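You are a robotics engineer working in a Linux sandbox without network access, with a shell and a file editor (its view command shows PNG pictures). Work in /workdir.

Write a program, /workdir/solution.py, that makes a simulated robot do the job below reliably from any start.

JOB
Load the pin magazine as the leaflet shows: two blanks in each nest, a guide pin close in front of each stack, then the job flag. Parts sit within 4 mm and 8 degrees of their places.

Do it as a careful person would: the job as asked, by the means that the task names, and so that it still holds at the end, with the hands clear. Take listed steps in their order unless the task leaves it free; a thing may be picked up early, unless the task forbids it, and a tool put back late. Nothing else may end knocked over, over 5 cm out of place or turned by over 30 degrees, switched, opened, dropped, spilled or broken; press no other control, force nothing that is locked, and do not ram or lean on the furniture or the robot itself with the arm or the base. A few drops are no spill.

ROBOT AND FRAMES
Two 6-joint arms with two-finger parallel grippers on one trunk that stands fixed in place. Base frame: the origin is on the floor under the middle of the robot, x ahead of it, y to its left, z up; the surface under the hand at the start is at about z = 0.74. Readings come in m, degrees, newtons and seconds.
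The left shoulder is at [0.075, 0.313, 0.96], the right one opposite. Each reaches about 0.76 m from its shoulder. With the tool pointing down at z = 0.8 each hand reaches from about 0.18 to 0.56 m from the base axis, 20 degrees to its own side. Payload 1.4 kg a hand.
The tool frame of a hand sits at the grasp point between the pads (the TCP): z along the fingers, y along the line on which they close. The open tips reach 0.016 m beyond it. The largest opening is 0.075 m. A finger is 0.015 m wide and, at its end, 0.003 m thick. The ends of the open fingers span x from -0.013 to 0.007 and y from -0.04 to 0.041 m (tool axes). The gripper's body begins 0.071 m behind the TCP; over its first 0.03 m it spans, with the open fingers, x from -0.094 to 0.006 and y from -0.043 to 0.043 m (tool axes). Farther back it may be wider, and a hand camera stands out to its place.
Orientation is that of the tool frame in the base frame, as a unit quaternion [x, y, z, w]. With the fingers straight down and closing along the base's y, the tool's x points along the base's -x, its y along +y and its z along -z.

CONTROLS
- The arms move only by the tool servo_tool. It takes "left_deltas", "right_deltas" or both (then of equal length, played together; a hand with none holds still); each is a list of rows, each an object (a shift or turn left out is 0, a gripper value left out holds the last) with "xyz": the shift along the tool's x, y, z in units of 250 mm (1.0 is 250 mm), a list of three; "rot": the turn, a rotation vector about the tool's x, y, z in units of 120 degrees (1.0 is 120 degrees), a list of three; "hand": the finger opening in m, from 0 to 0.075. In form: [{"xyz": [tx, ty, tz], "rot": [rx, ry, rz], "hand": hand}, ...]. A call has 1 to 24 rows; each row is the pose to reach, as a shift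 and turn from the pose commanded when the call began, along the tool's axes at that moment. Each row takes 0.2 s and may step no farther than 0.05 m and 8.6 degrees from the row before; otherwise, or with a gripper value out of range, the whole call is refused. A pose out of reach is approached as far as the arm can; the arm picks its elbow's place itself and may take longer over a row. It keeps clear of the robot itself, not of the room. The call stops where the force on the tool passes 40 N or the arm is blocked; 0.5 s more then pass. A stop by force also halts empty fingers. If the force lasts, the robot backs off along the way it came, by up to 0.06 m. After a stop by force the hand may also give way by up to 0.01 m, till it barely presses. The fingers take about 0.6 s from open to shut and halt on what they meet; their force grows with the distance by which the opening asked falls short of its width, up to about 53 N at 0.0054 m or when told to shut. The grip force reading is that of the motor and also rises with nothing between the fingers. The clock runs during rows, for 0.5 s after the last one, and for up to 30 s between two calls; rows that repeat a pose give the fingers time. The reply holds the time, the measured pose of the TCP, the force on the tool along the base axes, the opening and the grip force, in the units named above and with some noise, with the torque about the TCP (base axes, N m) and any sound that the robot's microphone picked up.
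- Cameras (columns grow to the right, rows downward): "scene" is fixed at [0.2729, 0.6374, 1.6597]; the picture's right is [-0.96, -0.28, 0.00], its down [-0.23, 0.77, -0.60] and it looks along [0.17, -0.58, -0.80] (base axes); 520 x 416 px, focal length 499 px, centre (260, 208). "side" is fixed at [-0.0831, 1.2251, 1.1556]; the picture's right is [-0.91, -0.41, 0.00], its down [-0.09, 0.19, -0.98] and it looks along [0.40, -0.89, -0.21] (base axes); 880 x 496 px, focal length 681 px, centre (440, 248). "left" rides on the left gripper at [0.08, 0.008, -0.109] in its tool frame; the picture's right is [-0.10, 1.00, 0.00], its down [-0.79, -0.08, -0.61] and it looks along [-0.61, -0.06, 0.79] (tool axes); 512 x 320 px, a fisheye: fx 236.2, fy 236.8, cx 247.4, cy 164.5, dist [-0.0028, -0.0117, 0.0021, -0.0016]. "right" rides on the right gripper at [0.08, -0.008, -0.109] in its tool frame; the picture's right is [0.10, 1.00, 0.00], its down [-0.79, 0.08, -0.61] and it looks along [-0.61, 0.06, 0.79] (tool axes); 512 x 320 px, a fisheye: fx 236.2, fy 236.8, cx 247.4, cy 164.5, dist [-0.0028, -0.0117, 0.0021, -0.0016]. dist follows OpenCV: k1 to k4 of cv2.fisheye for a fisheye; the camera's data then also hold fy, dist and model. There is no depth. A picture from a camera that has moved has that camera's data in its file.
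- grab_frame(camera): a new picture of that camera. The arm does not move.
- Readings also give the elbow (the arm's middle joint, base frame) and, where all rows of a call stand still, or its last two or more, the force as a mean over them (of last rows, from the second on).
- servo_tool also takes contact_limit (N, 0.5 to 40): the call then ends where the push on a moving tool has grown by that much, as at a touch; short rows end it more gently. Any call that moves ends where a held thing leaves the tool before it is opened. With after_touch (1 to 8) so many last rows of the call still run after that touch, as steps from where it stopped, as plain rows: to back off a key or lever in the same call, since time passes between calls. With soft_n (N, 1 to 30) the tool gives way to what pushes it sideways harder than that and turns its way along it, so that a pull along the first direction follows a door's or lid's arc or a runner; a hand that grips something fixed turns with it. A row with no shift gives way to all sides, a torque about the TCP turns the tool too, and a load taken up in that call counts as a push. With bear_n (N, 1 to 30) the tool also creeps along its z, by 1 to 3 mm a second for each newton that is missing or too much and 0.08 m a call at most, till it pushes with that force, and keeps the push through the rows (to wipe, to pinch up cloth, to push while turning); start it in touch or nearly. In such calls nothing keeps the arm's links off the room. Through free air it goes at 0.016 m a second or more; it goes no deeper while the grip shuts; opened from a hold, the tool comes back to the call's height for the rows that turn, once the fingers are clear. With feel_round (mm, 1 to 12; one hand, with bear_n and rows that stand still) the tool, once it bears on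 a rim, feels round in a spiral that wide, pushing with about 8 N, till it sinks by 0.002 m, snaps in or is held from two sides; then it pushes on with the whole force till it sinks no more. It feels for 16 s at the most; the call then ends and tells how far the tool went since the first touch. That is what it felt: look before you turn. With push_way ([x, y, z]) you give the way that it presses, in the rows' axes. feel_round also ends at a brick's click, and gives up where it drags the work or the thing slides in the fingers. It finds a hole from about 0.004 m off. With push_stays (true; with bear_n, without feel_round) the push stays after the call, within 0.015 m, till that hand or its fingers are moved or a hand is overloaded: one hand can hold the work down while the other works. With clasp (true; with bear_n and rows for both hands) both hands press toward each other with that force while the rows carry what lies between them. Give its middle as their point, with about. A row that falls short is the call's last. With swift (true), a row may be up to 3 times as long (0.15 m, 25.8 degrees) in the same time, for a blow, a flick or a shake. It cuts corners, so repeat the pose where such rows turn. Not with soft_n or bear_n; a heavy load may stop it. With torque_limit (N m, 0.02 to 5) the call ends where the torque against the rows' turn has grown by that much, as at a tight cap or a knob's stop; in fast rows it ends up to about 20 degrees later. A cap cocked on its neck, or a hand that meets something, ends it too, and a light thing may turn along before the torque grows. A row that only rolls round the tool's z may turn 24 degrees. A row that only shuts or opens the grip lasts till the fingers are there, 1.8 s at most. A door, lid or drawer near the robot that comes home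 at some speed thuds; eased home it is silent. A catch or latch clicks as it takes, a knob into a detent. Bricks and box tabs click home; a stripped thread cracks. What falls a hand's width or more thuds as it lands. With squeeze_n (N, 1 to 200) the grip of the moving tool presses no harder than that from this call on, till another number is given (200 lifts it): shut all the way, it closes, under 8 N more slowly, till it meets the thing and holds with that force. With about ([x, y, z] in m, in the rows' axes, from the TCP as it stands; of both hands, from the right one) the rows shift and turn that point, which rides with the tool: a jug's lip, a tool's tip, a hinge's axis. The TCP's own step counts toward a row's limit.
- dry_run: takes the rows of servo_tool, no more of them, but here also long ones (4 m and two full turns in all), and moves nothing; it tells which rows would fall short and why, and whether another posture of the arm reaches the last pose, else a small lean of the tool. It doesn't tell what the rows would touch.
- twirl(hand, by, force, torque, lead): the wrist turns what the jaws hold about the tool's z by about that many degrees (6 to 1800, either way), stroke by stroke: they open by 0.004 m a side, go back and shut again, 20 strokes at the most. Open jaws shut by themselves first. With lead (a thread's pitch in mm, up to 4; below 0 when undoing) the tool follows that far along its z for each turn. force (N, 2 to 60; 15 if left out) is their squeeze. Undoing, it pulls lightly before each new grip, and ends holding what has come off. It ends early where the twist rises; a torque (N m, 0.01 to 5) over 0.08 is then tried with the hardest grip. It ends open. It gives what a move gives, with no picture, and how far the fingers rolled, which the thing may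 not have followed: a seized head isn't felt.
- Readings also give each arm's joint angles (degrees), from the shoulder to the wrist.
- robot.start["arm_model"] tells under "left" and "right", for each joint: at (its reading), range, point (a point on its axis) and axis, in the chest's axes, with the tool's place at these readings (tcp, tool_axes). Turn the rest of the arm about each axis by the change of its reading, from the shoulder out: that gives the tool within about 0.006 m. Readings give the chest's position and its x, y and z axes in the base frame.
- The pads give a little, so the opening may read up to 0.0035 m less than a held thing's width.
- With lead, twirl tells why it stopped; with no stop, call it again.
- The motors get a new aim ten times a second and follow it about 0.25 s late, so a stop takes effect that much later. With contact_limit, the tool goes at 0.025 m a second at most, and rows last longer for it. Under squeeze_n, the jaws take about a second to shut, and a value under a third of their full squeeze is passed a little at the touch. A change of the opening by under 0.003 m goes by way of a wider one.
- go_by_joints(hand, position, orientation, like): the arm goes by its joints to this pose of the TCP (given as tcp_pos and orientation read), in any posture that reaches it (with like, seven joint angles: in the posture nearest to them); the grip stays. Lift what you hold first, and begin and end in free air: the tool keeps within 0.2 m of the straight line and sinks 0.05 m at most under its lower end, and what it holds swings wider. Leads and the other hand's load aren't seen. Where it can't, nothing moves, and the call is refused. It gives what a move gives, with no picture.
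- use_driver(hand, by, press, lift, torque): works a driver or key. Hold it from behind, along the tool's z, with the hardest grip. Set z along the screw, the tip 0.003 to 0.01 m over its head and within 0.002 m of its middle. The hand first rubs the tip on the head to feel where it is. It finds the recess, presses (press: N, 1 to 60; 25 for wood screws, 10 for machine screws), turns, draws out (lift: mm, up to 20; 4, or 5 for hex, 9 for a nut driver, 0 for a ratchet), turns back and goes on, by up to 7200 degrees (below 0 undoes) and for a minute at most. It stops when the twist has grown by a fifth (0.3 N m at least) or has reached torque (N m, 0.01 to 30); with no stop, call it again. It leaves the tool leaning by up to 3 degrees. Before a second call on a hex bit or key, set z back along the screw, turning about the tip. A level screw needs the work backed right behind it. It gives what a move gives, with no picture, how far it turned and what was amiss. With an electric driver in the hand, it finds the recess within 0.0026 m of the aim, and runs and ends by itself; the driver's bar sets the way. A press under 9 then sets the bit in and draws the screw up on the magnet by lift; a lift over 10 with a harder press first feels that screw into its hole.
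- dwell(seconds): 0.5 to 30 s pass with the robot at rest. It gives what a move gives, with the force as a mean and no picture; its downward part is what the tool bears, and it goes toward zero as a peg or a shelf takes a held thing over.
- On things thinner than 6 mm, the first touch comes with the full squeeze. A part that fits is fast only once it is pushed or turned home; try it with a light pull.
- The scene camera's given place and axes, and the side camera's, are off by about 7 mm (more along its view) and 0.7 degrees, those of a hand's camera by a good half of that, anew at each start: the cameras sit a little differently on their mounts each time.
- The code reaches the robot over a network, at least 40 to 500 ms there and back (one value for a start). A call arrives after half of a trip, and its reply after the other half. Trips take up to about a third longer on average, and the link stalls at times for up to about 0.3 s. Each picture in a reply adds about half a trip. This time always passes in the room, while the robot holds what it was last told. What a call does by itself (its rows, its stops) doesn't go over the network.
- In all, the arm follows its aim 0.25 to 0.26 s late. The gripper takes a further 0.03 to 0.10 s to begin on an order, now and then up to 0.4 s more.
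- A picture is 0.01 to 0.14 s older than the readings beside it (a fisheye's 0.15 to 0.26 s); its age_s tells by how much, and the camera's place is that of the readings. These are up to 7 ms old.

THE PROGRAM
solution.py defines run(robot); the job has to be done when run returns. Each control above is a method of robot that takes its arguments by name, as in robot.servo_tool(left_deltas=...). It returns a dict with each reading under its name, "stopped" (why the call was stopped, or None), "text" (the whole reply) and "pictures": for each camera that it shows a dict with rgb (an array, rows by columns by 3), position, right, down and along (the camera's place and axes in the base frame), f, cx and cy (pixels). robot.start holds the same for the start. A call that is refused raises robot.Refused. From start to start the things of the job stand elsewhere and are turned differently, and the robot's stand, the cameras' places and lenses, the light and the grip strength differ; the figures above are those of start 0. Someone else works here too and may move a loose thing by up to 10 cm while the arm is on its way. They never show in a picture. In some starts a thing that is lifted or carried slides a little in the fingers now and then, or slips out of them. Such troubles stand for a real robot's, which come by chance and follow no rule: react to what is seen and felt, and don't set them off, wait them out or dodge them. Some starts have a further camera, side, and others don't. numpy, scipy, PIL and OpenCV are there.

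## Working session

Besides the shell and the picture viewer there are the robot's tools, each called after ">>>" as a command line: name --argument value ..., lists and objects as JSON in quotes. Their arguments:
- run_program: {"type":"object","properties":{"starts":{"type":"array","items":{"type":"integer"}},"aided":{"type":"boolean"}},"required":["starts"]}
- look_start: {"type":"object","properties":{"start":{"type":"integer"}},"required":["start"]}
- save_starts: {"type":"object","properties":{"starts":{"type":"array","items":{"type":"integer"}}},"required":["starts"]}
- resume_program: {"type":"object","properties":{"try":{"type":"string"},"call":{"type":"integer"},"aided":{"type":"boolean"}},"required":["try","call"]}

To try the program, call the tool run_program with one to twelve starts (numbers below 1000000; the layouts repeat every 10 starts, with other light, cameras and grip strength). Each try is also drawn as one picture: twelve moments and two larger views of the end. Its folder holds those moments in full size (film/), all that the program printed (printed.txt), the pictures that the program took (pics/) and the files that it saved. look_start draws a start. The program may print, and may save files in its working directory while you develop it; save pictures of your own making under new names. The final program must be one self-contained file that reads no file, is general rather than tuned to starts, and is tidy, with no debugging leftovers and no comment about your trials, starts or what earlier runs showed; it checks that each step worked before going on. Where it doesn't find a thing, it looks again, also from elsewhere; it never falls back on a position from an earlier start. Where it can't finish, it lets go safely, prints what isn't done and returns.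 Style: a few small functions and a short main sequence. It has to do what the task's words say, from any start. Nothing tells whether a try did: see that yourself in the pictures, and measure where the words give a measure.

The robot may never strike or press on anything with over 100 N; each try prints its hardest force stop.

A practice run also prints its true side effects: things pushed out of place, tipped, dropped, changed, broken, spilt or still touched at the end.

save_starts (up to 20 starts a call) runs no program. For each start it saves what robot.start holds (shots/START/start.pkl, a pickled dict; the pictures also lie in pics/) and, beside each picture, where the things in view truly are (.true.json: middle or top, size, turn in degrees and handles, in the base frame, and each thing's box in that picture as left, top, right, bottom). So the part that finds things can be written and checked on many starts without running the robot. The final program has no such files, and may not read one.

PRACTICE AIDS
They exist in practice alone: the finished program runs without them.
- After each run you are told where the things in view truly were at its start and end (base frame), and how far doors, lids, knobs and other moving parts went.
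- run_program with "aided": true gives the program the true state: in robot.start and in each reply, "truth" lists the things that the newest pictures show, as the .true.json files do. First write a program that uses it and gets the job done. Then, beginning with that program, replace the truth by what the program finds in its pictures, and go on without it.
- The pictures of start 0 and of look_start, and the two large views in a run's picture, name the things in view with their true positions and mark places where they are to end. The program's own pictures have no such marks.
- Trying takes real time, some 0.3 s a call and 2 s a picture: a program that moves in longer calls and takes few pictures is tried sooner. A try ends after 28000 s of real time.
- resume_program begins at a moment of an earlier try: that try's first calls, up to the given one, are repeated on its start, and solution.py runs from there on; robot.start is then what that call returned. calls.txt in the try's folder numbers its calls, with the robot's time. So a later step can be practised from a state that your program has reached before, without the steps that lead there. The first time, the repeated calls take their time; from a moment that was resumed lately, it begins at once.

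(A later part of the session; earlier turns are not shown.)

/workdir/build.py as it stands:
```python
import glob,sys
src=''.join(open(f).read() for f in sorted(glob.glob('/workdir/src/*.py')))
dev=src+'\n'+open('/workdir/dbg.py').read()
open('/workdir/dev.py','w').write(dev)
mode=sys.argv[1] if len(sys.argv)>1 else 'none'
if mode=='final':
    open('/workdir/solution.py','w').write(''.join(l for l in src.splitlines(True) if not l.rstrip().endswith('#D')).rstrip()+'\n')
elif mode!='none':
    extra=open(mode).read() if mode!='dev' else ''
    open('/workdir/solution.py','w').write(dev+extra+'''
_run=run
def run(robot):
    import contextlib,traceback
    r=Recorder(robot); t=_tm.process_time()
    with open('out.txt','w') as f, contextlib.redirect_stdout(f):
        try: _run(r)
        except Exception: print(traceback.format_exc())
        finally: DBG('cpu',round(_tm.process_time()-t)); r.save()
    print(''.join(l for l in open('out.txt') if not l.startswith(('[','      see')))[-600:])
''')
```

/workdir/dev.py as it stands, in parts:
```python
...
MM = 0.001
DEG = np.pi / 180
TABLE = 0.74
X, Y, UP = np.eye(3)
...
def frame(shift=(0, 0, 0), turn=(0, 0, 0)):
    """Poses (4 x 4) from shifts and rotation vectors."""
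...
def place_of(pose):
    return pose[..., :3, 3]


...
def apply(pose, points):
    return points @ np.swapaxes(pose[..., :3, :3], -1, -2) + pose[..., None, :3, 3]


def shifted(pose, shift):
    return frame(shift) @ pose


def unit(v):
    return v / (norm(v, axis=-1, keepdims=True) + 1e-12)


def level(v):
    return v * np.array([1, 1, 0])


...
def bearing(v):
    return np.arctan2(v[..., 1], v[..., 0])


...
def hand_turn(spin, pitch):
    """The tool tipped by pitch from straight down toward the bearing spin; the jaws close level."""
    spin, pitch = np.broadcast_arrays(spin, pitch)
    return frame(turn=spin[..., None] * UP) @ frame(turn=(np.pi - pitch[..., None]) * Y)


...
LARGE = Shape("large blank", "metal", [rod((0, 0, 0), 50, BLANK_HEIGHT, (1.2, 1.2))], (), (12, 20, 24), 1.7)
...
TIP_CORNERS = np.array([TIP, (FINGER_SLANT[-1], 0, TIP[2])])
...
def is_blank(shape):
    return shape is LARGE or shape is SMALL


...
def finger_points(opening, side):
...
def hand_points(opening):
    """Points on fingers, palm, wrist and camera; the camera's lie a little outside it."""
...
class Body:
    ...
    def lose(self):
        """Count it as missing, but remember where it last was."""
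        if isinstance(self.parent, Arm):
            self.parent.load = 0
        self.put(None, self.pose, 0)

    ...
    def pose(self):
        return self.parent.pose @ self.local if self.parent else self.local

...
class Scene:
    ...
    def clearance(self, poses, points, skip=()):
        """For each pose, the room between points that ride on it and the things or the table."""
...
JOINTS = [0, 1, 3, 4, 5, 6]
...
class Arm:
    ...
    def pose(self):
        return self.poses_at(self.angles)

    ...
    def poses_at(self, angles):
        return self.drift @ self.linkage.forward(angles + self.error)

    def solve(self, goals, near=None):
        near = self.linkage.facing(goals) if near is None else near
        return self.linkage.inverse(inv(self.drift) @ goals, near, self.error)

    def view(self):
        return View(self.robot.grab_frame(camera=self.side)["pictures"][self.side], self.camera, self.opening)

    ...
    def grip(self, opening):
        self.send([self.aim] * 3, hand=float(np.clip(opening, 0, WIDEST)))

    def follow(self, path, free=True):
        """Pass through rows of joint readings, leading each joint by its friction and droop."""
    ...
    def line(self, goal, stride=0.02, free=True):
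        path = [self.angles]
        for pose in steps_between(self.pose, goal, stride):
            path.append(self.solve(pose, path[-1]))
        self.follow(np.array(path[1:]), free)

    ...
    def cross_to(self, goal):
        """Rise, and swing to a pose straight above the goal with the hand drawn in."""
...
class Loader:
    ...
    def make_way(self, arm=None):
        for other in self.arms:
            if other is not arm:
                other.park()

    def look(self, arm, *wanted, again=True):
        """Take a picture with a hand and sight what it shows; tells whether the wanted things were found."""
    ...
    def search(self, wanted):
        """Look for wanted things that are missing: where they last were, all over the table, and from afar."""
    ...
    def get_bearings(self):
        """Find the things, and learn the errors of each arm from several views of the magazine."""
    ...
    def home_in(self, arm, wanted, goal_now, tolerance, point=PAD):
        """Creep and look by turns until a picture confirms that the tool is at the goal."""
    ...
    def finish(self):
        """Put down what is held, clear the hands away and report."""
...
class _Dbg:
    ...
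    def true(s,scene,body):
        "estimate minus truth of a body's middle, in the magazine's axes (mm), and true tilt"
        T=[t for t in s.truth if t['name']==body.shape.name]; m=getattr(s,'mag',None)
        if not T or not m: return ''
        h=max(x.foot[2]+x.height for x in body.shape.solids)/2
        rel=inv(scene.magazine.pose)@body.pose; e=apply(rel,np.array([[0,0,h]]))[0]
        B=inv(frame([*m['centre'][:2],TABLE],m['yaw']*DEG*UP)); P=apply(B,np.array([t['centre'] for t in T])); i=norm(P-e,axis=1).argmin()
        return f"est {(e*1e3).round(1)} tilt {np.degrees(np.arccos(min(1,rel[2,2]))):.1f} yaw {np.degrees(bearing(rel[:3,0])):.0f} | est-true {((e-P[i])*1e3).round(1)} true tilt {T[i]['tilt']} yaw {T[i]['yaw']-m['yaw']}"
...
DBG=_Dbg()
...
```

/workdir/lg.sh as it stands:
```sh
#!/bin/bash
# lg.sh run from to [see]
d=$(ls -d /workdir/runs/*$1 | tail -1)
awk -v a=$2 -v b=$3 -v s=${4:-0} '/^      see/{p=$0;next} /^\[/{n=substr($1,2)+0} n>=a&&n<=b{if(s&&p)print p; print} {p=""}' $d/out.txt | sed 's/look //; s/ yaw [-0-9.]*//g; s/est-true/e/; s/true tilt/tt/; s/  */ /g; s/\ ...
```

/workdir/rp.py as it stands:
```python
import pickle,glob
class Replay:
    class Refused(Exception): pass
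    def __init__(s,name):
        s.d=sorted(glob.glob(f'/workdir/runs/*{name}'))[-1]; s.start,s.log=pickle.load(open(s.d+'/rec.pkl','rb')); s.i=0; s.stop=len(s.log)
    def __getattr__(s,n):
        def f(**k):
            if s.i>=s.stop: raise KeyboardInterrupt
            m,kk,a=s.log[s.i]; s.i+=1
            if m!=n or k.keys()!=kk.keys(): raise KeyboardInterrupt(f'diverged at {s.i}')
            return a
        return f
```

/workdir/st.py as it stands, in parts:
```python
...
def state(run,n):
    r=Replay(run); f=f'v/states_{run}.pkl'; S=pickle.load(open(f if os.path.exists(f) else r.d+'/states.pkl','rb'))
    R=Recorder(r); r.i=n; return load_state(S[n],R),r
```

>>> run_program --starts '[23,24,27,28,32,34]' --aided true

```text
start 23: the program ran to its end; ended at 816 s after 467 calls; force stops 0; side effects: none; picture: runs/015_start23/film.png
truly, at the start (base frame, m): pin magazine middle [0.53, 0.138, 0.789], turned -8.0 degrees; large blank middle [0.42, 0.013, 0.756], turned -98.0 degrees; large blank middle [0.67, -0.291, 0.756], turned -72.0 degrees; small blank middle [0.437, -0.08, 0.756], turned 37.0 degrees; small blank middle [0.719, -0.105, 0.756], turned -70.0 degrees; small blank middle [0.639, -0.059, 0.756], turned -24.0 degrees; small blank middle [0.486, -0.289, 0.756], turned 41.0 degrees; large blank middle [0.705, -0.209, 0.756], turned 21.0 degrees; large blank middle [0.525, -0.116, 0.756], turned 17.0 degrees; guide pin middle [0.5, 0.541, 0.792], turned -102.0 degrees; guide pin middle [0.49, 0.497, 0.792], turned -102.0 degrees; guide pin middle [0.481, 0.453, 0.792], turned -102.0 degrees; guide pin middle [0.548, 0.53, 0.792], turned -102.0 degrees; job flag middle [0.53, 0.442, 0.781], turned -102.0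 degrees; pin rack middle [0.515, 0.492, 0.753], turned -102.0 degrees
truly, at the end (base frame, m): pin magazine middle [0.53, 0.138, 0.789], turned -8.0 degrees; large blank middle [0.658, 0.131, 0.78], turned -19.0 degrees; large blank middle [0.404, 0.168, 0.812], turned 9.0 degrees; small blank middle [0.491, 0.163, 0.812], turned 90.0 degrees; small blank middle [0.575, 0.151, 0.812], turned -23.0 degrees; small blank middle [0.49, 0.164, 0.78], turned 37.0 degrees; small blank middle [0.574, 0.151, 0.78], turned 113.0 degrees; large blank middle [0.659, 0.131, 0.812], turned 72.0 degrees; large blank middle [0.404, 0.167, 0.78], turned 78.0 degrees; guide pin middle [0.572, 0.127, 0.792], turned -75.0 degrees; guide pin middle [0.487, 0.139, 0.792], turned -58.0 degrees; guide pin middle [0.655, 0.099, 0.792], turned 159.0 degrees; guide pin middle [0.399, 0.135, 0.792], turned 132.0 degrees; job flag middle [0.525, 0.104, 0.781], turned -8.0 degrees
 the right arm stopped: stopped in row 8 (right hand): the held thing left the tool; the commanded pose is now the measured one.
Setback: the small blank is no longer between the fingers.
Setback: the right arm stopped: stopped in row 8 (right hand): the held thing left the tool; the commanded pose is now the measured one.
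Setback: the small blank is no longer between the fingers.
Setback: the left arm stopped: stopped in row 8 (left hand): the held thing left the tool; the commanded pose is now the measured one.
Setback: the guide pin is no longer between the fingers.
The magazine is loaded.

start 24: the program ran to its end; ended at 391 s after 224 calls; force stops 0; side effects: none; picture: runs/015_start24/film.png
truly, at the start (base frame, m): pin magazine middle [0.531, -0.073, 0.789], turned -72.0 degrees; large blank middle [0.506, -0.316, 0.756], turned -86.0 degrees; large blank middle [0.696, -0.495, 0.756], turned -178.0 degrees; small blank middle [0.433, -0.359, 0.756], turned -63.0 degrees; small blank middle [0.717, -0.265, 0.756], turned -21.0 degrees; small blank middle [0.732, -0.188, 0.756], turned -44.0 degrees; small blank middle [0.523, -0.412, 0.756], turned -21.0 degrees; large blank middle [0.797, -0.378, 0.756], turned 13.0 degrees; large blank middle [0.687, -0.419, 0.756], turned 16.0 degrees; guide pin middle [0.466, 0.303, 0.792], turned -100.0 degrees; guide pin middle [0.458, 0.259, 0.792], turned -100.0 degrees; guide pin middle [0.45, 0.214, 0.792], turned -100.0 degrees; guide pin middle [0.515, 0.294, 0.792], turned -100.0 degrees; job flag middle [0.499, 0.205, 0.781], turned -100.0 degrees; pin rack middle [0.482, 0.254, 0.753], turned -100.0 degrees
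truly, at the end (base frame, m): pin magazine middle [0.531, -0.073, 0.789], turned -72.0 degrees; large blank middle [0.5, 0.053, 0.78], turned -68.0 degrees; large blank middle [0.5, 0.052, 0.812], turned -139.0 degrees; small blank middle [0.536, -0.026, 0.78], turned -34.0 degrees; small blank middle [0.717, -0.265, 0.756], turned -21.0 degrees; small blank middle [0.732, -0.188, 0.756], turned -44.0 degrees; small blank middle [0.563, -0.108, 0.78], turned 7.0 degrees; large blank middle [0.807, -0.38, 0.756], turned 20.0 degrees; large blank middle [0.582, -0.193, 0.78], turned 64.0 degrees; guide pin middle [0.466, 0.303, 0.792], turned -100.0 degrees; guide pin middle [0.458, 0.259, 0.792], turned -100.0 degrees; guide pin middle [0.45, 0.214, 0.792], turned -100.0 degrees; guide pin middle [0.515, 0.294, 0.792], turned -100.0 degrees; job flag middle [0.499, 0.205, 0.781], turned -100.0 degrees
 hand stays 9 mm off its goal.
Setback: no grip brings a large blank to its place.
Setback: no grip brings a large blank to its place.
Setback: no grip brings a large blank to its place.
Setback: no grip brings a large blank to its place.
Setback: no grip brings a large blank to its place.
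Setback: no grip brings a large blank to its place.
Setback: no grip brings a large blank to its place.
Not done: the upper blank of nest 4, the upper blank of nest 2, the upper blank of nest 3, the guide pin of nest 1, the guide pin of nest 4, the guide pin of nest 2, the guide pin of nest 3, the job flag.

start 27: the program ran to its end; ended at 1045 s after 630 calls; force stops 0; side effects: none; picture: runs/015_start27/film.png
truly, at the start (base frame, m): pin magazine middle [0.494, 0.183, 0.789], turned 7.0 degrees; large blank middle [0.671, -0.02, 0.756], turned -95.0 degrees; large blank middle [0.616, -0.286, 0.756], turned -92.0 degrees; small blank middle [0.462, -0.12, 0.756], turned 166.0 degrees; small blank middle [0.602, -0.006, 0.756], turned -84.0 degrees; small blank middle [0.677, -0.103, 0.756], turned -38.0 degrees; small blank middle [0.537, -0.278, 0.756], turned -20.0 degrees; large blank middle [0.732, -0.232, 0.756], turned 37.0 degrees; large blank middle [0.624, -0.194, 0.756], turned 30.0 degrees; guide pin middle [0.504, 0.473, 0.792], turned -119.0 degrees; guide pin middle [0.482, 0.434, 0.792], turned -119.0 degrees; guide pin middle [0.46, 0.395, 0.792], turned -119.0 degrees; guide pin middle [0.548, 0.449, 0.792], turned -119.0 degrees; job flag middle [0.504, 0.37, 0.781], turned -119.0 degrees; pin rack middle [0.504, 0.422, 0.753], turned -119.0 degrees
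truly, at the end (base frame, m): pin magazine middle [0.494, 0.183, 0.789], turned 7.0 degrees; large blank middle [0.62, 0.209, 0.78], turned -147.0 degrees; large blank middle [0.365, 0.178, 0.812], turned -4.0 degrees; small blank middle [0.449, 0.196, 0.812], turned -129.0 degrees; small blank middle [0.534, 0.208, 0.812], turned -30.0 degrees; small blank middle [0.449, 0.198, 0.78], turned 38.0 degrees; small blank middle [0.534, 0.206, 0.78], turned 68.0 degrees; large blank middle [0.62, 0.209, 0.812], turned 34.0 degrees; large blank middle [0.364, 0.178, 0.78], turned 116.0 degrees; guide pin middle [0.452, 0.172, 0.792], turned 136.0 degrees; guide pin middle [0.369, 0.146, 0.792], turned 136.0 degrees; guide pin middle [0.537, 0.182, 0.792], turned 147.0 degrees; guide pin middle [0.625, 0.177, 0.792], turned 154.0 degrees; job flag middle [0.498, 0.148, 0.781], turned 10.0 degrees
Setback: the large blank is not where it was.
The magazine is loaded.

start 28: the program ran to its end; ended at 1069 s after 614 calls; force stops 0; side effects: none; picture: runs/015_start28/film.png
truly, at the start (base frame, m): pin magazine middle [0.495, -0.06, 0.789], turned -153.0 degrees; large blank middle [0.385, -0.257, 0.756], turned -102.0 degrees; large blank middle [0.565, -0.432, 0.756], turned -111.0 degrees; small blank middle [0.495, -0.276, 0.756], turned 64.0 degrees; small blank middle [0.66, -0.243, 0.756], turned -37.0 degrees; small blank middle [0.555, -0.257, 0.756], turned 7.0 degrees; small blank middle [0.391, -0.338, 0.756], turned 20.0 degrees; large blank middle [0.654, -0.352, 0.756], turned -9.0 degrees; large blank middle [0.572, -0.325, 0.756], turned 1.0 degrees; guide pin middle [0.567, 0.394, 0.792], turned -101.0 degrees;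 guide pin middle [0.558, 0.35, 0.792], turned -101.0 degrees; guide pin middle [0.549, 0.306, 0.792], turned -101.0 degrees; guide pin middle [0.616, 0.384, 0.792], turned -101.0 degrees; job flag middle [0.598, 0.296, 0.781], turned -101.0 degrees; pin rack middle [0.582, 0.345, 0.753], turned -101.0 degrees
truly, at the end (base frame, m): pin magazine middle [0.495, -0.06, 0.789], turned -153.0 degrees; large blank middle [0.615, -0.012, 0.78], turned -125.0 degrees; large blank middle [0.384, -0.128, 0.78], turned -154.0 degrees; small blank middle [0.465, -0.098, 0.78], turned 171.0 degrees; small blank middle [0.542, -0.059, 0.812], turned -100.0 degrees; small blank middle [0.465, -0.098, 0.812], turned 54.0 degrees; small blank middle [0.542, -0.059, 0.78], turned 17.0 degrees; large blank middle [0.612, -0.013, 0.812], turned -41.0 degrees; large blank middle [0.384, -0.128, 0.812], turned -73.0 degrees; guide pin middle [0.37, -0.099, 0.792], turned -173.0 degrees; guide pin middle [0.454, -0.075, 0.792], turned -168.0 degrees; guide pin middle [0.531, -0.036, 0.792], turned -164.0 degrees; guide pin middle [0.601, 0.016, 0.792], turned -173.0 degrees; job flag middle [0.479, -0.029, 0.781], turned -154.0 degrees
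Setback: the guide pin does not go into its hole.
Setback: the guide pin does not go into its hole.
Setback: the guide pin does not go into its hole.
The magazine is loaded.

start 32: the program ran to its end; ended at 862 s after 555 calls; force stops 0; side effects: none; picture: runs/015_start32/film.png
truly, at the start (base frame, m): pin magazine middle [0.461, -0.067, 0.789], turned -160.0 degrees; large blank middle [0.657, -0.24, 0.756], turned -127.0 degrees; large blank middle [0.614, -0.502, 0.756], turned -57.0 degrees; small blank middle [0.485, -0.282, 0.756], turned -143.0 degrees; small blank middle [0.7, -0.329, 0.756], turned -69.0 degrees; small blank middle [0.551, -0.226, 0.756], turned -48.0 degrees; small blank middle [0.538, -0.425, 0.756], turned -48.0 degrees; large blank middle [0.705, -0.412, 0.756], turned 3.0 degrees; large blank middle [0.621, -0.4, 0.756], turned 32.0 degrees; guide pin middle [0.426, 0.29, 0.792], turned -56.0 degrees; guide pin middle [0.451, 0.252, 0.792], turned -56.0 degrees; guide pin middle [0.476, 0.215, 0.792], turned -56.0 degrees; guide pin middle [0.468, 0.318, 0.792], turned -56.0 degrees; job flag middle [0.518, 0.243, 0.781], turned -56.0 degrees; pin rack middle [0.472, 0.266, 0.753], turned -56.0 degrees
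truly, at the end (base frame, m): pin magazine middle [0.461, -0.067, 0.789], turned -160.0 degrees; large blank middle [0.345, -0.123, 0.78], turned 164.0 degrees; large blank middle [0.586, -0.033, 0.812], turned -75.0 degrees; small blank middle [0.51, -0.07, 0.78], turned -32.0 degrees; small blank middle [0.428, -0.101, 0.812], turned -127.0 degrees; small blank middle [0.509, -0.071, 0.812], turned -18.0 degrees; small blank middle [0.428, -0.101, 0.78], turned 3.0 degrees; large blank middle [0.344, -0.123, 0.812], turned -36.0 degrees; large blank middle [0.586, -0.033, 0.78], turned 4.0 degrees; guide pin middle [0.333, -0.093, 0.792], turned -129.0 degrees; guide pin middle [0.5, -0.048, 0.792], turned -119.0 degrees; guide pin middle [0.419, -0.077, 0.792], turned -121.0 degrees; guide pin middle [0.575, -0.003, 0.792], turned -120.0 degrees; job flag middle [0.449, -0.035, 0.781], turned -160.0 degrees
Setback: the guide pin does not go into its hole.
The magazine is loaded.

start 34: the program ran to its end; ended at 557 s after 283 calls; force stops 0; side effects: none; picture: runs/015_start34/film.png
truly, at the start (base frame, m): pin magazine middle [0.531, -0.073, 0.789], turned -72.0 degrees; large blank middle [0.506, -0.316, 0.756], turned -86.0 degrees; large blank middle [0.696, -0.495, 0.756], turned -178.0 degrees; small blank middle [0.433, -0.359, 0.756], turned -63.0 degrees; small blank middle [0.717, -0.265, 0.756], turned -21.0 degrees; small blank middle [0.732, -0.188, 0.756], turned -44.0 degrees; small blank middle [0.523, -0.412, 0.756], turned -21.0 degrees; large blank middle [0.797, -0.378, 0.756], turned 13.0 degrees; large blank middle [0.687, -0.419, 0.756], turned 16.0 degrees; guide pin middle [0.466, 0.303, 0.792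], turned -100.0 degrees; guide pin middle [0.458, 0.259, 0.792], turned -100.0 degrees; guide pin middle [0.45, 0.214, 0.792], turned -100.0 degrees; guide pin middle [0.515, 0.294, 0.792], turned -100.0 degrees; job flag middle [0.499, 0.205, 0.781], turned -100.0 degrees; pin rack middle [0.482, 0.254, 0.753], turned -100.0 degrees
truly, at the end (base frame, m): pin magazine middle [0.531, -0.073, 0.789], turned -72.0 degrees; large blank middle [0.5, 0.053, 0.78], turned -68.0 degrees; large blank middle [0.582, -0.195, 0.78], turned -153.0 degrees; small blank middle [0.536, -0.026, 0.78], turned -34.0 degrees; small blank middle [0.717, -0.265, 0.756], turned -21.0 degrees; small blank middle [0.732, -0.188, 0.756], turned -44.0 degrees; small blank middle [0.563, -0.108, 0.78], turned 7.0 degrees; large blank middle [0.808, -0.38, 0.756], turned 11.0 degrees; large blank middle [0.5, 0.053, 0.812], turned 49.0 degrees; guide pin middle [0.466, 0.303, 0.792], turned -100.0 degrees; guide pin middle [0.458, 0.259, 0.792], turned -100.0 degrees; guide pin middle [0.45, 0.214, 0.792], turned -100.0 degrees; guide pin middle [0.515, 0.294, 0.792], turned -100.0 degrees; job flag middle [0.499, 0.205, 0.781], turned -100.0 degrees
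gs a large blank to its place.
Setback: no grip brings a large blank to its place.
Setback: the fingers shut to 0 mm on a large blank.
Setback: no grip brings a large blank to its place.
Setback: no grip brings a large blank to its place.
Setback: no grip brings a large blank to its place.
Setback: no grip brings a large blank to its place.
Setback: no grip brings a large blank to its place.
Not done: the upper blank of nest 4, the upper blank of nest 2, the upper blank of nest 3, the guide pin of nest 1, the guide pin of nest 4, the guide pin of nest 2, the guide pin of nest 3, the job flag.
```

```bash
cd /workdir; for r in 24 34; do echo == $r; grep -E "MOVE|SETBACK|LOST|FOUND" runs/015_start$r/out.txt | tail -22 | grep -v "no grip" | cut -c1-170; done; for r in 23 27 28 32; do echo == $r; grep -E "depth|SETBACK|MOVE the (g|j)" runs/015_start$r/out.txt | sed 's/  */ /g' | cut -c1-110; done
```

```text
== 24
[4] FOUND small blank 2.93 est [239.7 116.2  16. ] tilt 0.0 yaw 72 | est-true [-0.4 -1.4 -0. ] true tilt 0 yaw 51.0
[4] FOUND large blank 2.93 est [377.   39.9  16. ] tilt 0.0 yaw 72 | est-true [-0.2 -1.6 -0. ] true tilt 0 yaw 88.0
[4] FOUND large blank 2.93 est [452.3  24.3  16. ] tilt 0.0 yaw 72 | est-true [ 0.  -2.2 -0. ] true tilt 0 yaw -106.0
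[4] FOUND small blank 2.89 est [ 318.4 -113.3   16. ] tilt 0.0 yaw 72 | est-true [-1.5 -0.9 -0. ] true tilt 0 yaw 51.0
[4] FOUND large blank 2.88 est [222.5 -99.3  16. ] tilt 0.0 yaw 72 | est-true [-0.9 -0.4 -0. ] true tilt 0 yaw -14.0
[4] FOUND small blank 2.88 est [ 240.1 -181.7   16. ] tilt 0.0 yaw 72 | est-true [-1.6 -0.1 -0. ] true tilt 0 yaw 9.0
[29] MOVE the lower blank of nest 1 right 0.0  pitch 35 spin 0 tip [-2.6  0.  12. ] off [0. 0. 0.]
[53] MOVE the lower blank of nest 4 right 0.2  pitch 45 spin 0 tip [-1.4  0.  12. ] off [0. 0. 0.]
[77] MOVE the lower blank of nest 2 right 0.9  pitch 45 spin 0 tip [-1.4  0.  12. ] off [0. 0. 0.]
[103] MOVE the lower blank of nest 3 right 0.9  pitch 45 spin 0 tip [-1.4  0.  12. ] off [0. 0. 0.]
[127] MOVE the upper blank of nest 1 right 0.4  pitch 52 spin 0 tip [-0.5  0.  12. ] off [0. 0. 0.]
[152] MOVE a nearer spot right 50.9 slide pitch 61 spin -100 tip [-20.3   0.   24. ] off [0. 0. 0.]
[166] SETBACK work_on the fingers shut to 0 mm on a large blank
[166] MOVE a nearer spot right 51.0 slide pitch 61 spin -100 tip [-20.3   0.   24. ] off [0. 0. 0.]
[205] SETBACK work_on the right hand stays 9 mm off its goal
== 34
[28] MOVE the lower blank of nest 1 right 0.0  pitch 35 spin 0 tip [-2.6  0.  12. ] off [0. 0. 0.]
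[54] MOVE the lower blank of nest 4 right 0.2  pitch 45 spin 0 tip [-1.4  0.  12. ] off [0. 0. 0.]
[61] LOST large blank
[61] FOUND large blank 2.63 est [414.1 111.6  16. ] tilt 0.0 yaw 72 | est-true [ 1.1 -4.4 -0. ] true tilt 0 yaw 92.0
[61] SETBACK work_on the large blank is not where it was
[61] MOVE the lower blank of nest 4 right 0.4  pitch 52 spin 0 tip [-0.5  0.  12. ] off [0. 0. 0.]
[86] MOVE the lower blank of nest 2 right 0.9  pitch 45 spin 0 tip [-1.4  0.  12. ] off [0. 0. 0.]
[112] MOVE the lower blank of nest 3 right 0.9  pitch 45 spin 0 tip [-1.4  0.  12. ] off [0. 0. 0.]
[136] MOVE a nearer spot right 44.4 slide pitch 61 spin -100 tip [ 0.9  0.  24. ] off [0. 0. 0.]
[187] SETBACK work_on the right hand stays 6 mm off its goal
[187] MOVE a nearer spot right 44.3 slide pitch 61 spin -100 tip [ 0.9  0.  24. ] off [0. 0. 0.]
[220] MOVE the upper blank of nest 1 right 0.4  pitch 52 spin 0 tip [-0.5  0.  12. ] off [0. 0. 0.]
[256] MOVE a nearer spot right 51.1 slide pitch 61 spin -100 tip [-20.3   0.   24. ] off [0. 0. 0.]
[270] SETBACK work_on the fingers shut to 0 mm on a large blank
== 23
[232] SETBACK work_on the right arm stopped: stopped in row 8 (right hand): the held thing left the tool; the 
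[233] SETBACK grip the small blank is no longer between the fingers
[274] SETBACK work_on the right arm stopped: stopped in row 8 (right hand): the held thing left the tool; the 
[275] SETBACK grip the small blank is no longer between the fingers
[304] MOVE the guide pin of nest 1 left 1.5 pitch 35 spin -180 tip [-2.6 0. 77. ] off [0. 0. 6.]
[327] depth -0.8 [ -0.8 -0.8 -35.9]
[330] MOVE the guide pin of nest 4 left 2.5 pitch 52 spin -150 tip [-0.5 0. 77. ] off [0. 0. 6.]
[352] depth -0.8 [ 1.1 -0.8 -26.7]
[355] MOVE the guide pin of nest 2 left 1.5 pitch 35 spin -10 tip [-2.6 0. 77. ] off [0. 0. 6.]
[379] depth -0.8 [ -0.1 0.1 -12.2]
[382] MOVE the guide pin of nest 3 left 1.8 pitch 35 spin -30 tip [-2.6 0. 77. ] off [0. 0. 6.]
[396] SETBACK work_on the left arm stopped: stopped in row 8 (left hand): the held thing left the tool; the co
[397] SETBACK grip the guide pin is no longer between the fingers
[401] MOVE the guide pin of nest 3 left 1.8 pitch 35 spin -30 tip [-2.6 0. 77. ] off [0. 0. 6.]
[429] depth -0.8 [ -0.3 0.1 -12.1]
[432] MOVE the job flag left 1.2 pitch 12 spin -90 tip [-0. -4.3 46. ] off [0. 0. 0.]
[455] depth -0.8 [ 0. -0.4 -18.1]
== 27
[205] SETBACK work_on the large blank is not where it was
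[434] MOVE the guide pin of nest 1 left 1.4 pitch 35 spin -180 tip [-2.6 0. 77. ] off [0. 0. 6.]
[454] depth -0.8 [ -0.3 0.5 -27.3]
[457] MOVE the guide pin of nest 4 left 1.7 pitch 45 spin -170 tip [-1.4 0. 77. ] off [0. 0. 6.]
[501] depth -0.8 [ 0.3 0.1 -27.4]
[504] MOVE the guide pin of nest 2 left 2.0 pitch 45 spin -180 tip [-1.4 0. 77. ] off [0. 0. 6.]
[529] depth -0.8 [ -0.1 -0.1 -26.5]
[532] MOVE the guide pin of nest 3 left 1.5 pitch 35 spin -180 tip [-2.6 0. 77. ] off [0. 0. 6.]
[554] depth -0.8 [ 0.1 -0.5 -27.9]
[557] MOVE the job flag left 2.9 pitch 0 spin -90 tip [-0. -4.5 55. ] off [0. 0. 0.]
[581] depth -0.8 [-0.1 -0.8 -4.2]
[588] depth -2.3 [ 2.4 -4.3 -1.8]
[596] depth 0.7 [ 0.1 -0.2 -9.2]
[606] depth -3.8 [ 2.8 -3.6 -1.7]
[617] depth 2.2 [ 0.2 -0.2 -15.7]
== 28
[282] MOVE the guide pin of nest 1 left 1.3 pitch 45 spin 0 tip [-1.4 0. 77. ] off [0. 0. 6.]
[311] depth -0.8 [ -0.1 -0.4 -11.4]
[314] MOVE the guide pin of nest 4 left 1.1 pitch 35 spin 0 tip [-2.6 0. 77. ] off [0. 0. 6.]
[337] depth -0.8 [ -0.2 -0.3 -11. ]
[340] MOVE the guide pin of nest 2 left 1.1 pitch 35 spin 0 tip [-2.6 0. 77. ] off [0. 0. 6.]
[367] depth -0.8 [ -0.4 -0.2 -10. ]
[380] depth -2.3 [-0.4 -0.4 -6.5]
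[389] depth 0.7 [-0.1 -0.3 -9.7]
[395] depth -3.8 [-0.3 -0.1 -5.8]
[402] depth 2.2 [-0.3 0. -9.7]
[404] SETBACK work_on the guide pin does not go into its hole
[405] MOVE the guide pin of nest 2 left 0.3 pitch 35 spin 0 tip [-4.2 -0. 77.2] off [0. 0. 6.]
[417] depth -0.8 [ -0.1 0.1 -10.4]
[420] MOVE the guide pin of nest 3 left 1.0 pitch 35 spin 0 tip [-2.6 0. 77. ] off [0. 0. 6.]
[447] depth -0.8 [-0.4 0.1 -3.1]
[455] depth -2.3 [-0.1 -0.6 -7.8]
[464] depth 0.7 [-0. -0.5 -9.8]
[472] depth -3.8 [ 0.1 -0.5 -9.9]
[479] depth 2.2 [-0. 1. -3.2]
[481] SETBACK work_on the guide pin does not go into its hole
[482] MOVE the guide pin of nest 3 left 0.3 pitch 36 spin 0 tip [-4. -0. 76.5] off [0. 0. 6.]
[497] depth -0.8 [-0.5 0.4 -3.5]
[506] depth -2.3 [-0.1 -0.1 -7.4]
[517] depth 0.7 [-0.6 1.1 -3. ]
[526] depth -3.8 [ 0. -0.3 -6.4]
[534] depth 2.2 [-0.1 -0.1 -8.1]
[536] SETBACK work_on the guide pin does not go into its hole
[537] MOVE the guide pin of nest 3 left 0.2 pitch 37 spin 0 tip [-4.5 -0. 76.7] off [0. 0. 6.]
[548] depth -0.8 [-0.2 0. -9.2]
[556] depth -2.3 [-0.1 -0. -9. ]
[562] depth 0.7 [-0.5 1.6 -3. ]
[569] depth -3.8 [ 0. -0. -8.6]
[575] depth 2.2 [ -0.1 -0.1 -10.9]
[578] MOVE the job flag left 0.0 pitch 35 spin -90 tip [-0. -2.6 46. ] off [0. 0. 0.]
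[601] depth -0.8 [ -0. -0.4 -17.3]
== 32
[334] MOVE the guide pin of nest 1 left 1.2 pitch 35 spin 10 tip [-2.6 0. 77. ] off [0. 0. 6.]
[364] depth -0.8 [ 0.2 -0.1 -8.5]
[371] depth -2.3 [ 0.4 -0.5 -13.4]
[374] MOVE the guide pin of nest 4 left 1.1 pitch 35 spin 0 tip [-2.6 0. 77. ] off [0. 0. 6.]
[398] depth -0.8 [ -0.1 0.3 -11.3]
[401] MOVE the guide pin of nest 2 left 1.1 pitch 35 spin 0 tip [-2.6 0. 77. ] off [0. 0. 6.]
[422] depth -0.8 [ -0.2 -0.1 -10.5]
[425] MOVE the guide pin of nest 3 left 1.0 pitch 35 spin 0 tip [-2.6 0. 77. ] off [0. 0. 6.]
[445] depth -0.8 [-0.4 0.3 -3.2]
[456] depth -2.3 [-0.4 -0.5 -7.8]
[463] depth 0.7 [-0.1 -0. -3.2]
[472] depth -3.8 [-0.2 -0.6 -7.5]
[478] depth 2.2 [-0.3 0. -3.4]
[480] SETBACK work_on the guide pin does not go into its hole
[481] MOVE the guide pin of nest 3 left 0.4 pitch 36 spin 0 tip [-0.9 -0. 77.1] off [0. 0. 6.]
[495] depth -0.8 [ -0.2 -0.3 -11.5]
[498] MOVE the job flag left 0.1 pitch 35 spin -90 tip [-0. -2.6 46. ] off [0. 0. 0.]
[518] depth -0.8 [-0.7 0.7 -3. ]
[528] depth -2.3 [-0.1 0.4 -3.3]
[534] depth 0.7 [-0.6 2.3 -1.4]
[542] depth -3.8 [ -0.2 -0.1 -15.6]
```

```bash
cd /workdir && ./lg.sh 015_start24 152 205 0 170 | head -40; cat t13.py | head -20; python t13.py 015_start24 right 156 166; cat st.py
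```

```text
[152] right est [-129.1 11.3 72.] tilt 0.0 | e [-0.7 2.2 -0.] tt 0 F [-0.3 0. -1.6]
[152] MOVE a nearer spot right 50.9 slide pitch 61 spin -100 tip [-20.3 0. 24.] off [0. 0. 0.]
[156] right est [373.1 156.4 16.] tilt 0.0 | e [0.8 -2.3 -0.] tt 0 F [6.7 -0.8 0.6]
[158] right est [373.6 159.2 16.] tilt 0.0 | e [1.4 0.5 -0.] tt 0 F [-3.7 1.4 0.1]
[164] right est [373.5 159.1 16.] tilt 0.0 | e [1.2 0.4 -0.] tt 0 F [-0.5 -0.3 -0.5]
[165] closed 0.0 [-1.1 0.2 0.5]
[166] SETBACK work_on the fingers shut to 0 mm on a large blank
Setback: the fingers shut to 0 mm on a large blank.
[166] MOVE a nearer spot right 51.0 slide pitch 61 spin -100 tip [-20.3 0. 24.] off [0. 0. 0.]
[170] right est [373.5 159.1 16.] tilt 0.0 | e [-3.8 -8.5 -0.] tt 0 F [-0.4 0.3 -0.6]
[172] right est [375.2 157.6 16.] tilt 0.0 | e [-2.1 -10. -0.] tt 0 F [1.6 -0.3 1.9]
[178] right est [377.6 164.2 16.] tilt 0.0 | e [0.3 -3.4 -0.] tt 0 F [1.7 0.1 0.6]
[187] right est [377.8 165. 16.] tilt 0.0 | e [0.6 -2.6 -0.] tt 0 F [-0.6 0.6 7.6]
[196] right est [377.9 165.2 16.] tilt 0.0 | e [0.7 -2.4 -0.] tt 0 F [-4.7 0.2 11.3]
[205] right est [378.1 165.2 16.] tilt 0.0 | e [0.8 -2.4 -0.] tt 0 F [-2.8 0.6 12.4]
[205] SETBACK work_on the right hand stays 9 mm off its goal
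Setback: the right hand stays 9 mm off its goal.
from dev import *
import pickle,sys,glob
d=sorted(glob.glob(f'runs/*{sys.argv[1]}'))[-1]; start,log=pickle.load(open(d+'/rec.pkl','rb')); moves,_=pickle.load(open(d+'/dbg.pkl','rb'))
side=sys.argv[2]; L=Linkage(start,side); M={m[1]:m for m in moves if m[0]==side}
np.set_printoptions(precision=1,suppress=True,linewidth=220)
for n in range(int(sys.argv[3]),int(sys.argv[4])+1):
    name,k,a=log[n-1]
    if f'{side}_tcp_pos' not in a: print(n,name,{c:(p['age_s'],np.round(p['position'],4)*1e3) for c,p in a['pictures'].items()},[(t['name'],t['centre']) for t in a.get('truth',[]) if t['centre'][2]>.82]); continue
    q=np.array(a[f'{side}_joint angles'])[JOINTS]; rows=k.get(f'{side}_deltas',[])
    print(n,len(rows),'t',a['time'],'tcp',np.array(a[f'{side}_tcp_pos'])*1e3,'q',q,'want-q',(M[n][3]/DEG-q) if n in M else '', 'dr',M[n][4]/DEG if n in M else '','F',a[f'{side}_ft_force'], a['text'].split('\n')[0][:150] if 'done' not in a['text'].split('\n')[0] else '')
156 grab_frame {'right': (0.194, array([ 633.8, -363.4,  873.2]))} []
157 7 t 269.8 tcp [ 771.5 -376.6  800.5] q [-5.7 81.3 31.8  7.1 92.2  1.5] want-q [-0.1  1.1 -1.1  0.7 -0.  -0. ] dr [ 0.  -0.8  0.4 -0.3  0.  -0.1] F [-3.7, 1.4, 0.1] time: 269.8
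158 grab_frame {'right': (0.191, array([ 636.5, -364.1,  786.6]))} []
159 3 t 271.4 tcp [ 773.5 -376.2  798.3] q [-5.7 82.7 29.4  7.9 92.2  1.5] want-q [-0.   0.4  0.4 -0.9  0.  -0.1] dr [-0.  -0.3 -0.1  0.   0.  -0.1] F [-4.2, 0.0, 1.2] time: 271.4
160 3 t 272.6 tcp [ 773.4 -377.   794.5] q [-5.7 83.2 29.2  7.6 92.1  1.1] want-q [ 0.   0.1  0.2 -0.2  0.1  0.3] dr [-0.  -0.1  0.1 -0.3  0.  -0.2] F [-5.0, 1.0, 0.9] time: 272.6
161 5 t 274.2 tcp [ 775.7 -376.7  779.9] q [-5.6 85.6 28.3  5.1 92.4  1.2] want-q [-0.1  0.4  0.7 -0.2 -0.2  0.1] dr [-0.  -0.2  0.2 -0.4  0.1 -0. ] F [0.1, 0.2, 1.1] time: 274.2
162 3 t 275.3 tcp [ 769.3 -375.5  764.2] q [-5.7 85.9 30.   5.  92.   1.2] want-q [ 0.1  0.4 -1.   0.3  0.1 -0. ] dr [-0.  -0.   0.5 -0.5 -0.   0. ] F [-1.5, 0.2, 1.2] time: 275.3
163 3 t 276.5 tcp [ 773.7 -376.   770.4] q [-5.7 87.  26.9  6.2 92.   0.7] want-q [ 0.  -1.1  2.1 -1.2 -0.   0.3] dr [-0.   0.1  0.  -0.3  0.   0. ] F [-0.5, -0.3, -0.5] time: 276.5
164 grab_frame {'right': (0.213, array([ 638.5, -364.9,  756.2]))} []
165 3 t 278.3 tcp [ 776.2 -376.8  773.9] q [-5.7 87.1 26.7  5.4 92.   0.7] want-q  dr  F [-1.1, 0.2, 0.5] time: 278.3
166 3 t 279.8 tcp [ 775.8 -376.7  773.1] q [-5.7 86.9 27.3  5.1 92.   0.7] want-q  dr  F [-0.4, 0.3, -0.4] time: 279.8
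from dev import *
from rp import Replay
import sys,pickle,os
np.set_printoptions(precision=2,suppress=True,linewidth=200)
def state(run,n):
    r=Replay(run); f=f'v/states_{run}.pkl'; S=pickle.load(open(f if os.path.exists(f) else r.d+'/states.pkl','rb'))
    R=Recorder(r); r.i=n; return load_state(S[n],R),r
```

```bash
cd /workdir && export OMP_NUM_THREADS=1 OPENBLAS_NUM_THREADS=1 && cat > t24.py <<'E'
from st import *
L,r=state('015_start24',152); arm=L.arms[1]; K=arm.linkage
m=r.start['arm_model']['right']; print('range',np.array(m['range'])[JOINTS].tolist()); print(K.points, K.zero/DEG)
b=max((b for b in L.scene.bodies if b.shape is LARGE),key=lambda b:b.pose[0,3]); print('blank',place_of(b.pose), 'r',norm(level(place_of(b.pose))-level(place_of(arm.stand.pose))), 'stand',place_of(arm.stand.pose)*1e3,'err',arm.error/DEG)
base=level(place_of(arm.stand.pose))
from scipy.optimize import fsolve
for el in (29,25,22,18,14):
  o=[]
  for pitch in (56,61,65,70,75):
    def f(x):
        P=arm.poses_at(np.array([-5.7,x[0],el,x[1],92,0])*DEG); c=apply(P,TIP_CORNERS)
        return [(c[:,2].min()-TABLE-.024)*100,(np.arccos(-P[2,2])/DEG-pitch)*.1]
    x=fsolve(f,[85,5]); P=arm.poses_at(np.array([-5.7,x[0],el,x[1],92,0])*DEG); c=apply(P,TIP_CORNERS)
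    o.append(f"p{pitch}: {norm(level(c)-base,axis=1).max()*1e3:.0f} (J2 {x[0]:.0f} J4 {x[1]:.0f} low {(apply(P,hand_points(.06))[:,2].min()-TABLE)*1e3:.0f})")
  print(el,*o)
E
python t24.py
```

```text
range [[-148.0, 173.0], [-88.0, 118.0], [2.0, 175.0], [-88.0, 88.0], [2.0, 178.0], [-118.0, 118.0]]
[[ 0.06 -0.3   0.92]
 [ 0.08 -0.31  0.96]
 [ 0.09 -0.33  1.22]
 [ 0.29 -0.49  1.2 ]
 [ 0.32 -0.51  1.13]
 [ 0.29 -0.49  1.1 ]] [-38.85   5.32 102.62  72.18  90.6  -38.53]
blank [ 0.79 -0.38  0.74] r 0.7493215559004129 stand [  49.35 -300.36  919.18] err [-0.    1.06  0.06 -1.9   1.77  0.64]
29 p56: 720 (J2 84 J4 13 low 18) p61: 734 (J2 86 J4 6 low 3) p65: 744 (J2 87 J4 1 low -8) p70: 754 (J2 89 J4 -7 low -22) p75: 761 (J2 92 J4 -14 low -36)
25 p56: 722 (J2 86 J4 15 low 18) p61: 736 (J2 88 J4 8 low 3) p65: 746 (J2 89 J4 3 low -8) p70: 756 (J2 91 J4 -4 low -22) p75: 763 (J2 94 J4 -12 low -36)
22 p56: 724 (J2 87 J4 17 low 18) p61: 738 (J2 89 J4 10 low 3) p65: 747 (J2 91 J4 4 low -8) p70: 757 (J2 93 J4 -3 low -22) p75: 764 (J2 95 J4 -10 low -36)
18 p56: 725 (J2 89 J4 19 low 18) p61: 739 (J2 91 J4 12 low 3) p65: 748 (J2 93 J4 6 low -8) p70: 758 (J2 95 J4 -1 low -22) p75: 765 (J2 97 J4 -8 low -36)
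14 p56: 725 (J2 91 J4 21 low 18) p61: 739 (J2 93 J4 14 low 3) p65: 749 (J2 95 J4 8 low -8) p70: 759 (J2 97 J4 1 low -22) p75: 766 (J2 99 J4 -6 low -36)
```

View /workdir/runs/015_start24/film.png

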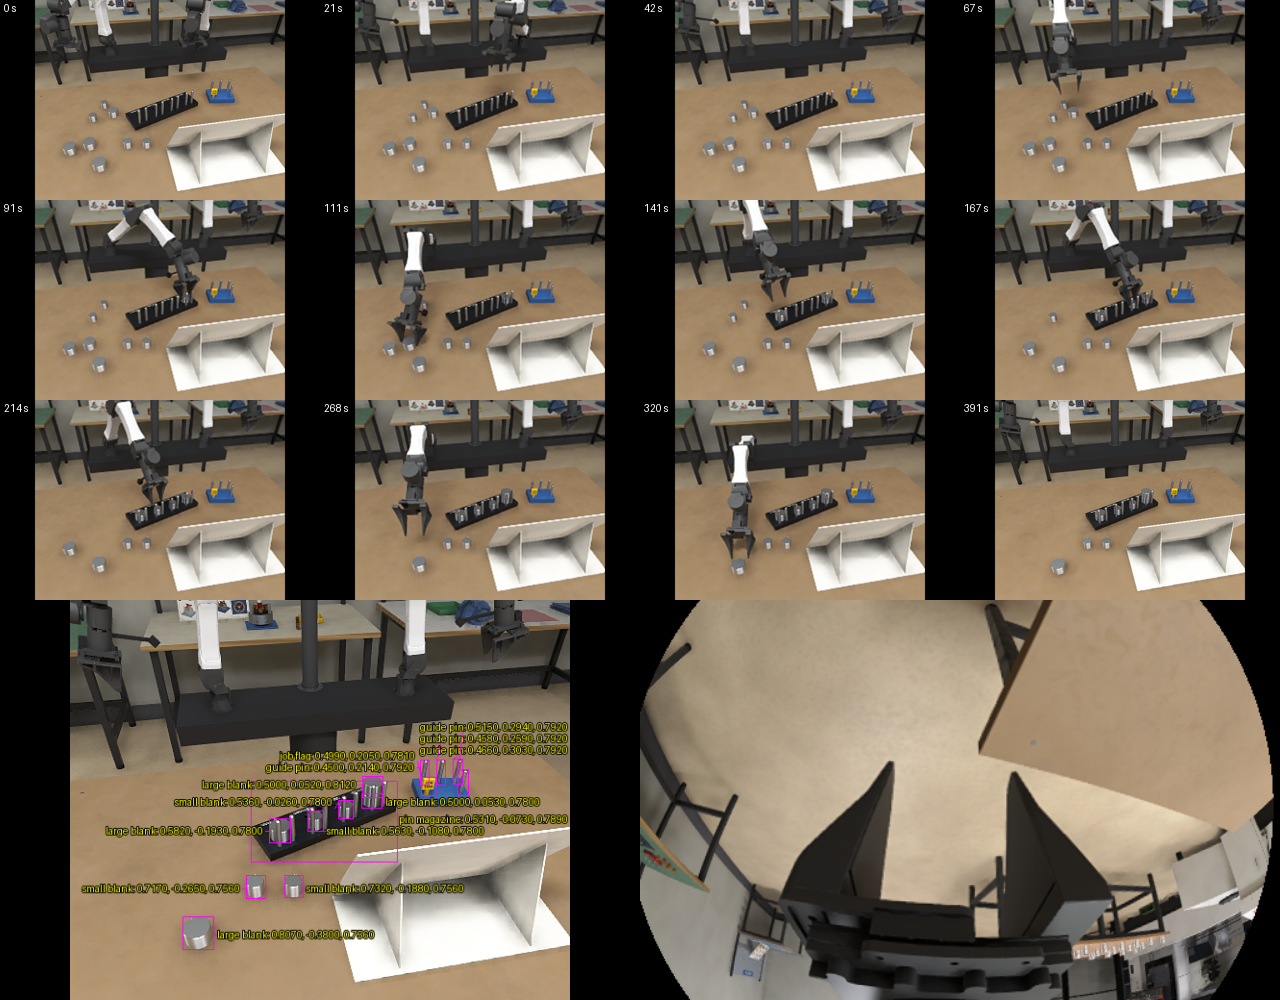

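```bash
cd /workdir && cat > x3.py <<'E'
def run(robot):
    L=Loader(robot); L.get_bearings(); arm=L.arms[1]; sc=L.scene
    far=sorted([b for b in sc.bodies if is_blank(b.shape)],key=lambda b:-b.pose[0,3])
    L.make_way(arm)
    for part,pitch,roll,press,past in ((far[0],68,70,10,0),(far[0],66,-70,20,0),(far[1],55,70,10,6),(far[2],52,0,15,6)):
        way=unit(level(place_of(part.pose))-arm.linkage.base)
        turn=hand_turn(bearing(way),pitch*DEG)@frame(turn=roll*DEG*UP)
        pts=apply(turn,np.vstack([finger_points(0,1),finger_points(0,-1)])); pts=pts[norm(pts,axis=1)<.025]; low=pts[pts[:,2].argmin()]
        goal=lambda h: shifted(turn,place_of(part.pose)+(32+h)*MM*UP+past*MM*way-low)
        try:
            arm.cross_to(goal(0)); arm.grip(0); L.look(arm,part)
            arm.line(goal(15)); L.home_in(arm,[part],lambda:goal(8),2*MM)
            g=goal(-press); DBG('room',sc.clearance(goal(0),hand_points(0),[part])/MM)
            arm.line(g,.004,free=False); DBG('pressed',arm.force,place_of(arm.pose-g)/MM,arm.angles/DEG)
            arm.view()
            arm.follow(arm.solve(shifted(g,np.outer(np.linspace(0,-.045,12),way)),arm.angles),False); DBG('dragged',arm.force,place_of(arm.pose-g)/MM,arm.angles/DEG)
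            arm.view(); DBG([(t['centre'],t['tilt']) for t in DBG.truth if t['name']==part.shape.name and t['centre'][0]>.66])
            arm.line(shifted(arm.pose,.05*UP),.01); part.lose(); L.look(arm); L.search(sc.things)
            DBG('AFTER',place_of(part.pose)*1e3,DBG.true(sc,part))
        except Setback as e: DBG('SETBACK',e)
    L.finish()
E
python build.py x3.py
```

```text
(no output)
```

>>> run_program --starts '[24]' --aided true

```text
start 24: the program ran to its end; ended at 156 s after 84 calls; force stops 0; side effects: none; picture: runs/016_start24/film.png
truly, at the start (base frame, m): pin magazine middle [0.531, -0.073, 0.789], turned -72.0 degrees; large blank middle [0.506, -0.316, 0.756], turned -86.0 degrees; large blank middle [0.696, -0.495, 0.756], turned -178.0 degrees; small blank middle [0.433, -0.359, 0.756], turned -63.0 degrees; small blank middle [0.717, -0.265, 0.756], turned -21.0 degrees; small blank middle [0.732, -0.188, 0.756], turned -44.0 degrees; small blank middle [0.523, -0.412, 0.756], turned -21.0 degrees; large blank middle [0.797, -0.378, 0.756], turned 13.0 degrees; large blank middle [0.687, -0.419, 0.756], turned 16.0 degrees; guide pin middle [0.466, 0.303, 0.792], turned -100.0 degrees; guide pin middle [0.458, 0.259, 0.792], turned -100.0 degrees; guide pin middle [0.45, 0.214, 0.792], turned -100.0 degrees; guide pin middle [0.515, 0.294, 0.792], turned -100.0 degrees; job flag middle [0.499, 0.205, 0.781], turned -100.0 degrees; pin rack middle [0.482, 0.254, 0.753], turned -100.0 degrees
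truly, at the end (base frame, m): pin magazine middle [0.529, -0.074, 0.789], turned -72.0 degrees; large blank middle [0.502, -0.32, 0.756], turned -83.0 degrees; large blank middle [0.696, -0.495, 0.756], turned -178.0 degrees; small blank middle [0.433, -0.359, 0.756], turned -63.0 degrees; small blank middle [0.715, -0.265, 0.756], turned -21.0 degrees; small blank middle [0.732, -0.188, 0.756], turned -44.0 degrees; small blank middle [0.523, -0.412, 0.756], turned -21.0 degrees; large blank middle [0.78, -0.375, 0.756], turned 13.0 degrees; large blank middle [0.687, -0.419, 0.756], turned 16.0 degrees; guide pin middle [0.466, 0.303, 0.792], turned -100.0 degrees; guide pin middle [0.458, 0.259, 0.792], turned -100.0 degrees; guide pin middle [0.45, 0.214, 0.792], turned -100.0 degrees; guide pin middle [0.515, 0.294, 0.792], turned -100.0 degrees; job flag middle [0.499, 0.205, 0.781], turned -100.0 degrees
Not done: the lower blank of nest 1, the lower blank of nest 4, the lower blank of nest 2, the lower blank of nest 3, the upper blank of nest 1, the upper blank of nest 4, the upper blank of nest 2, the upper blank of nest 3, the guide pin of nest 1, the guide pin of nest 4, the guide pin of nest 2, the guide pin of nest 3, the job flag.
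```

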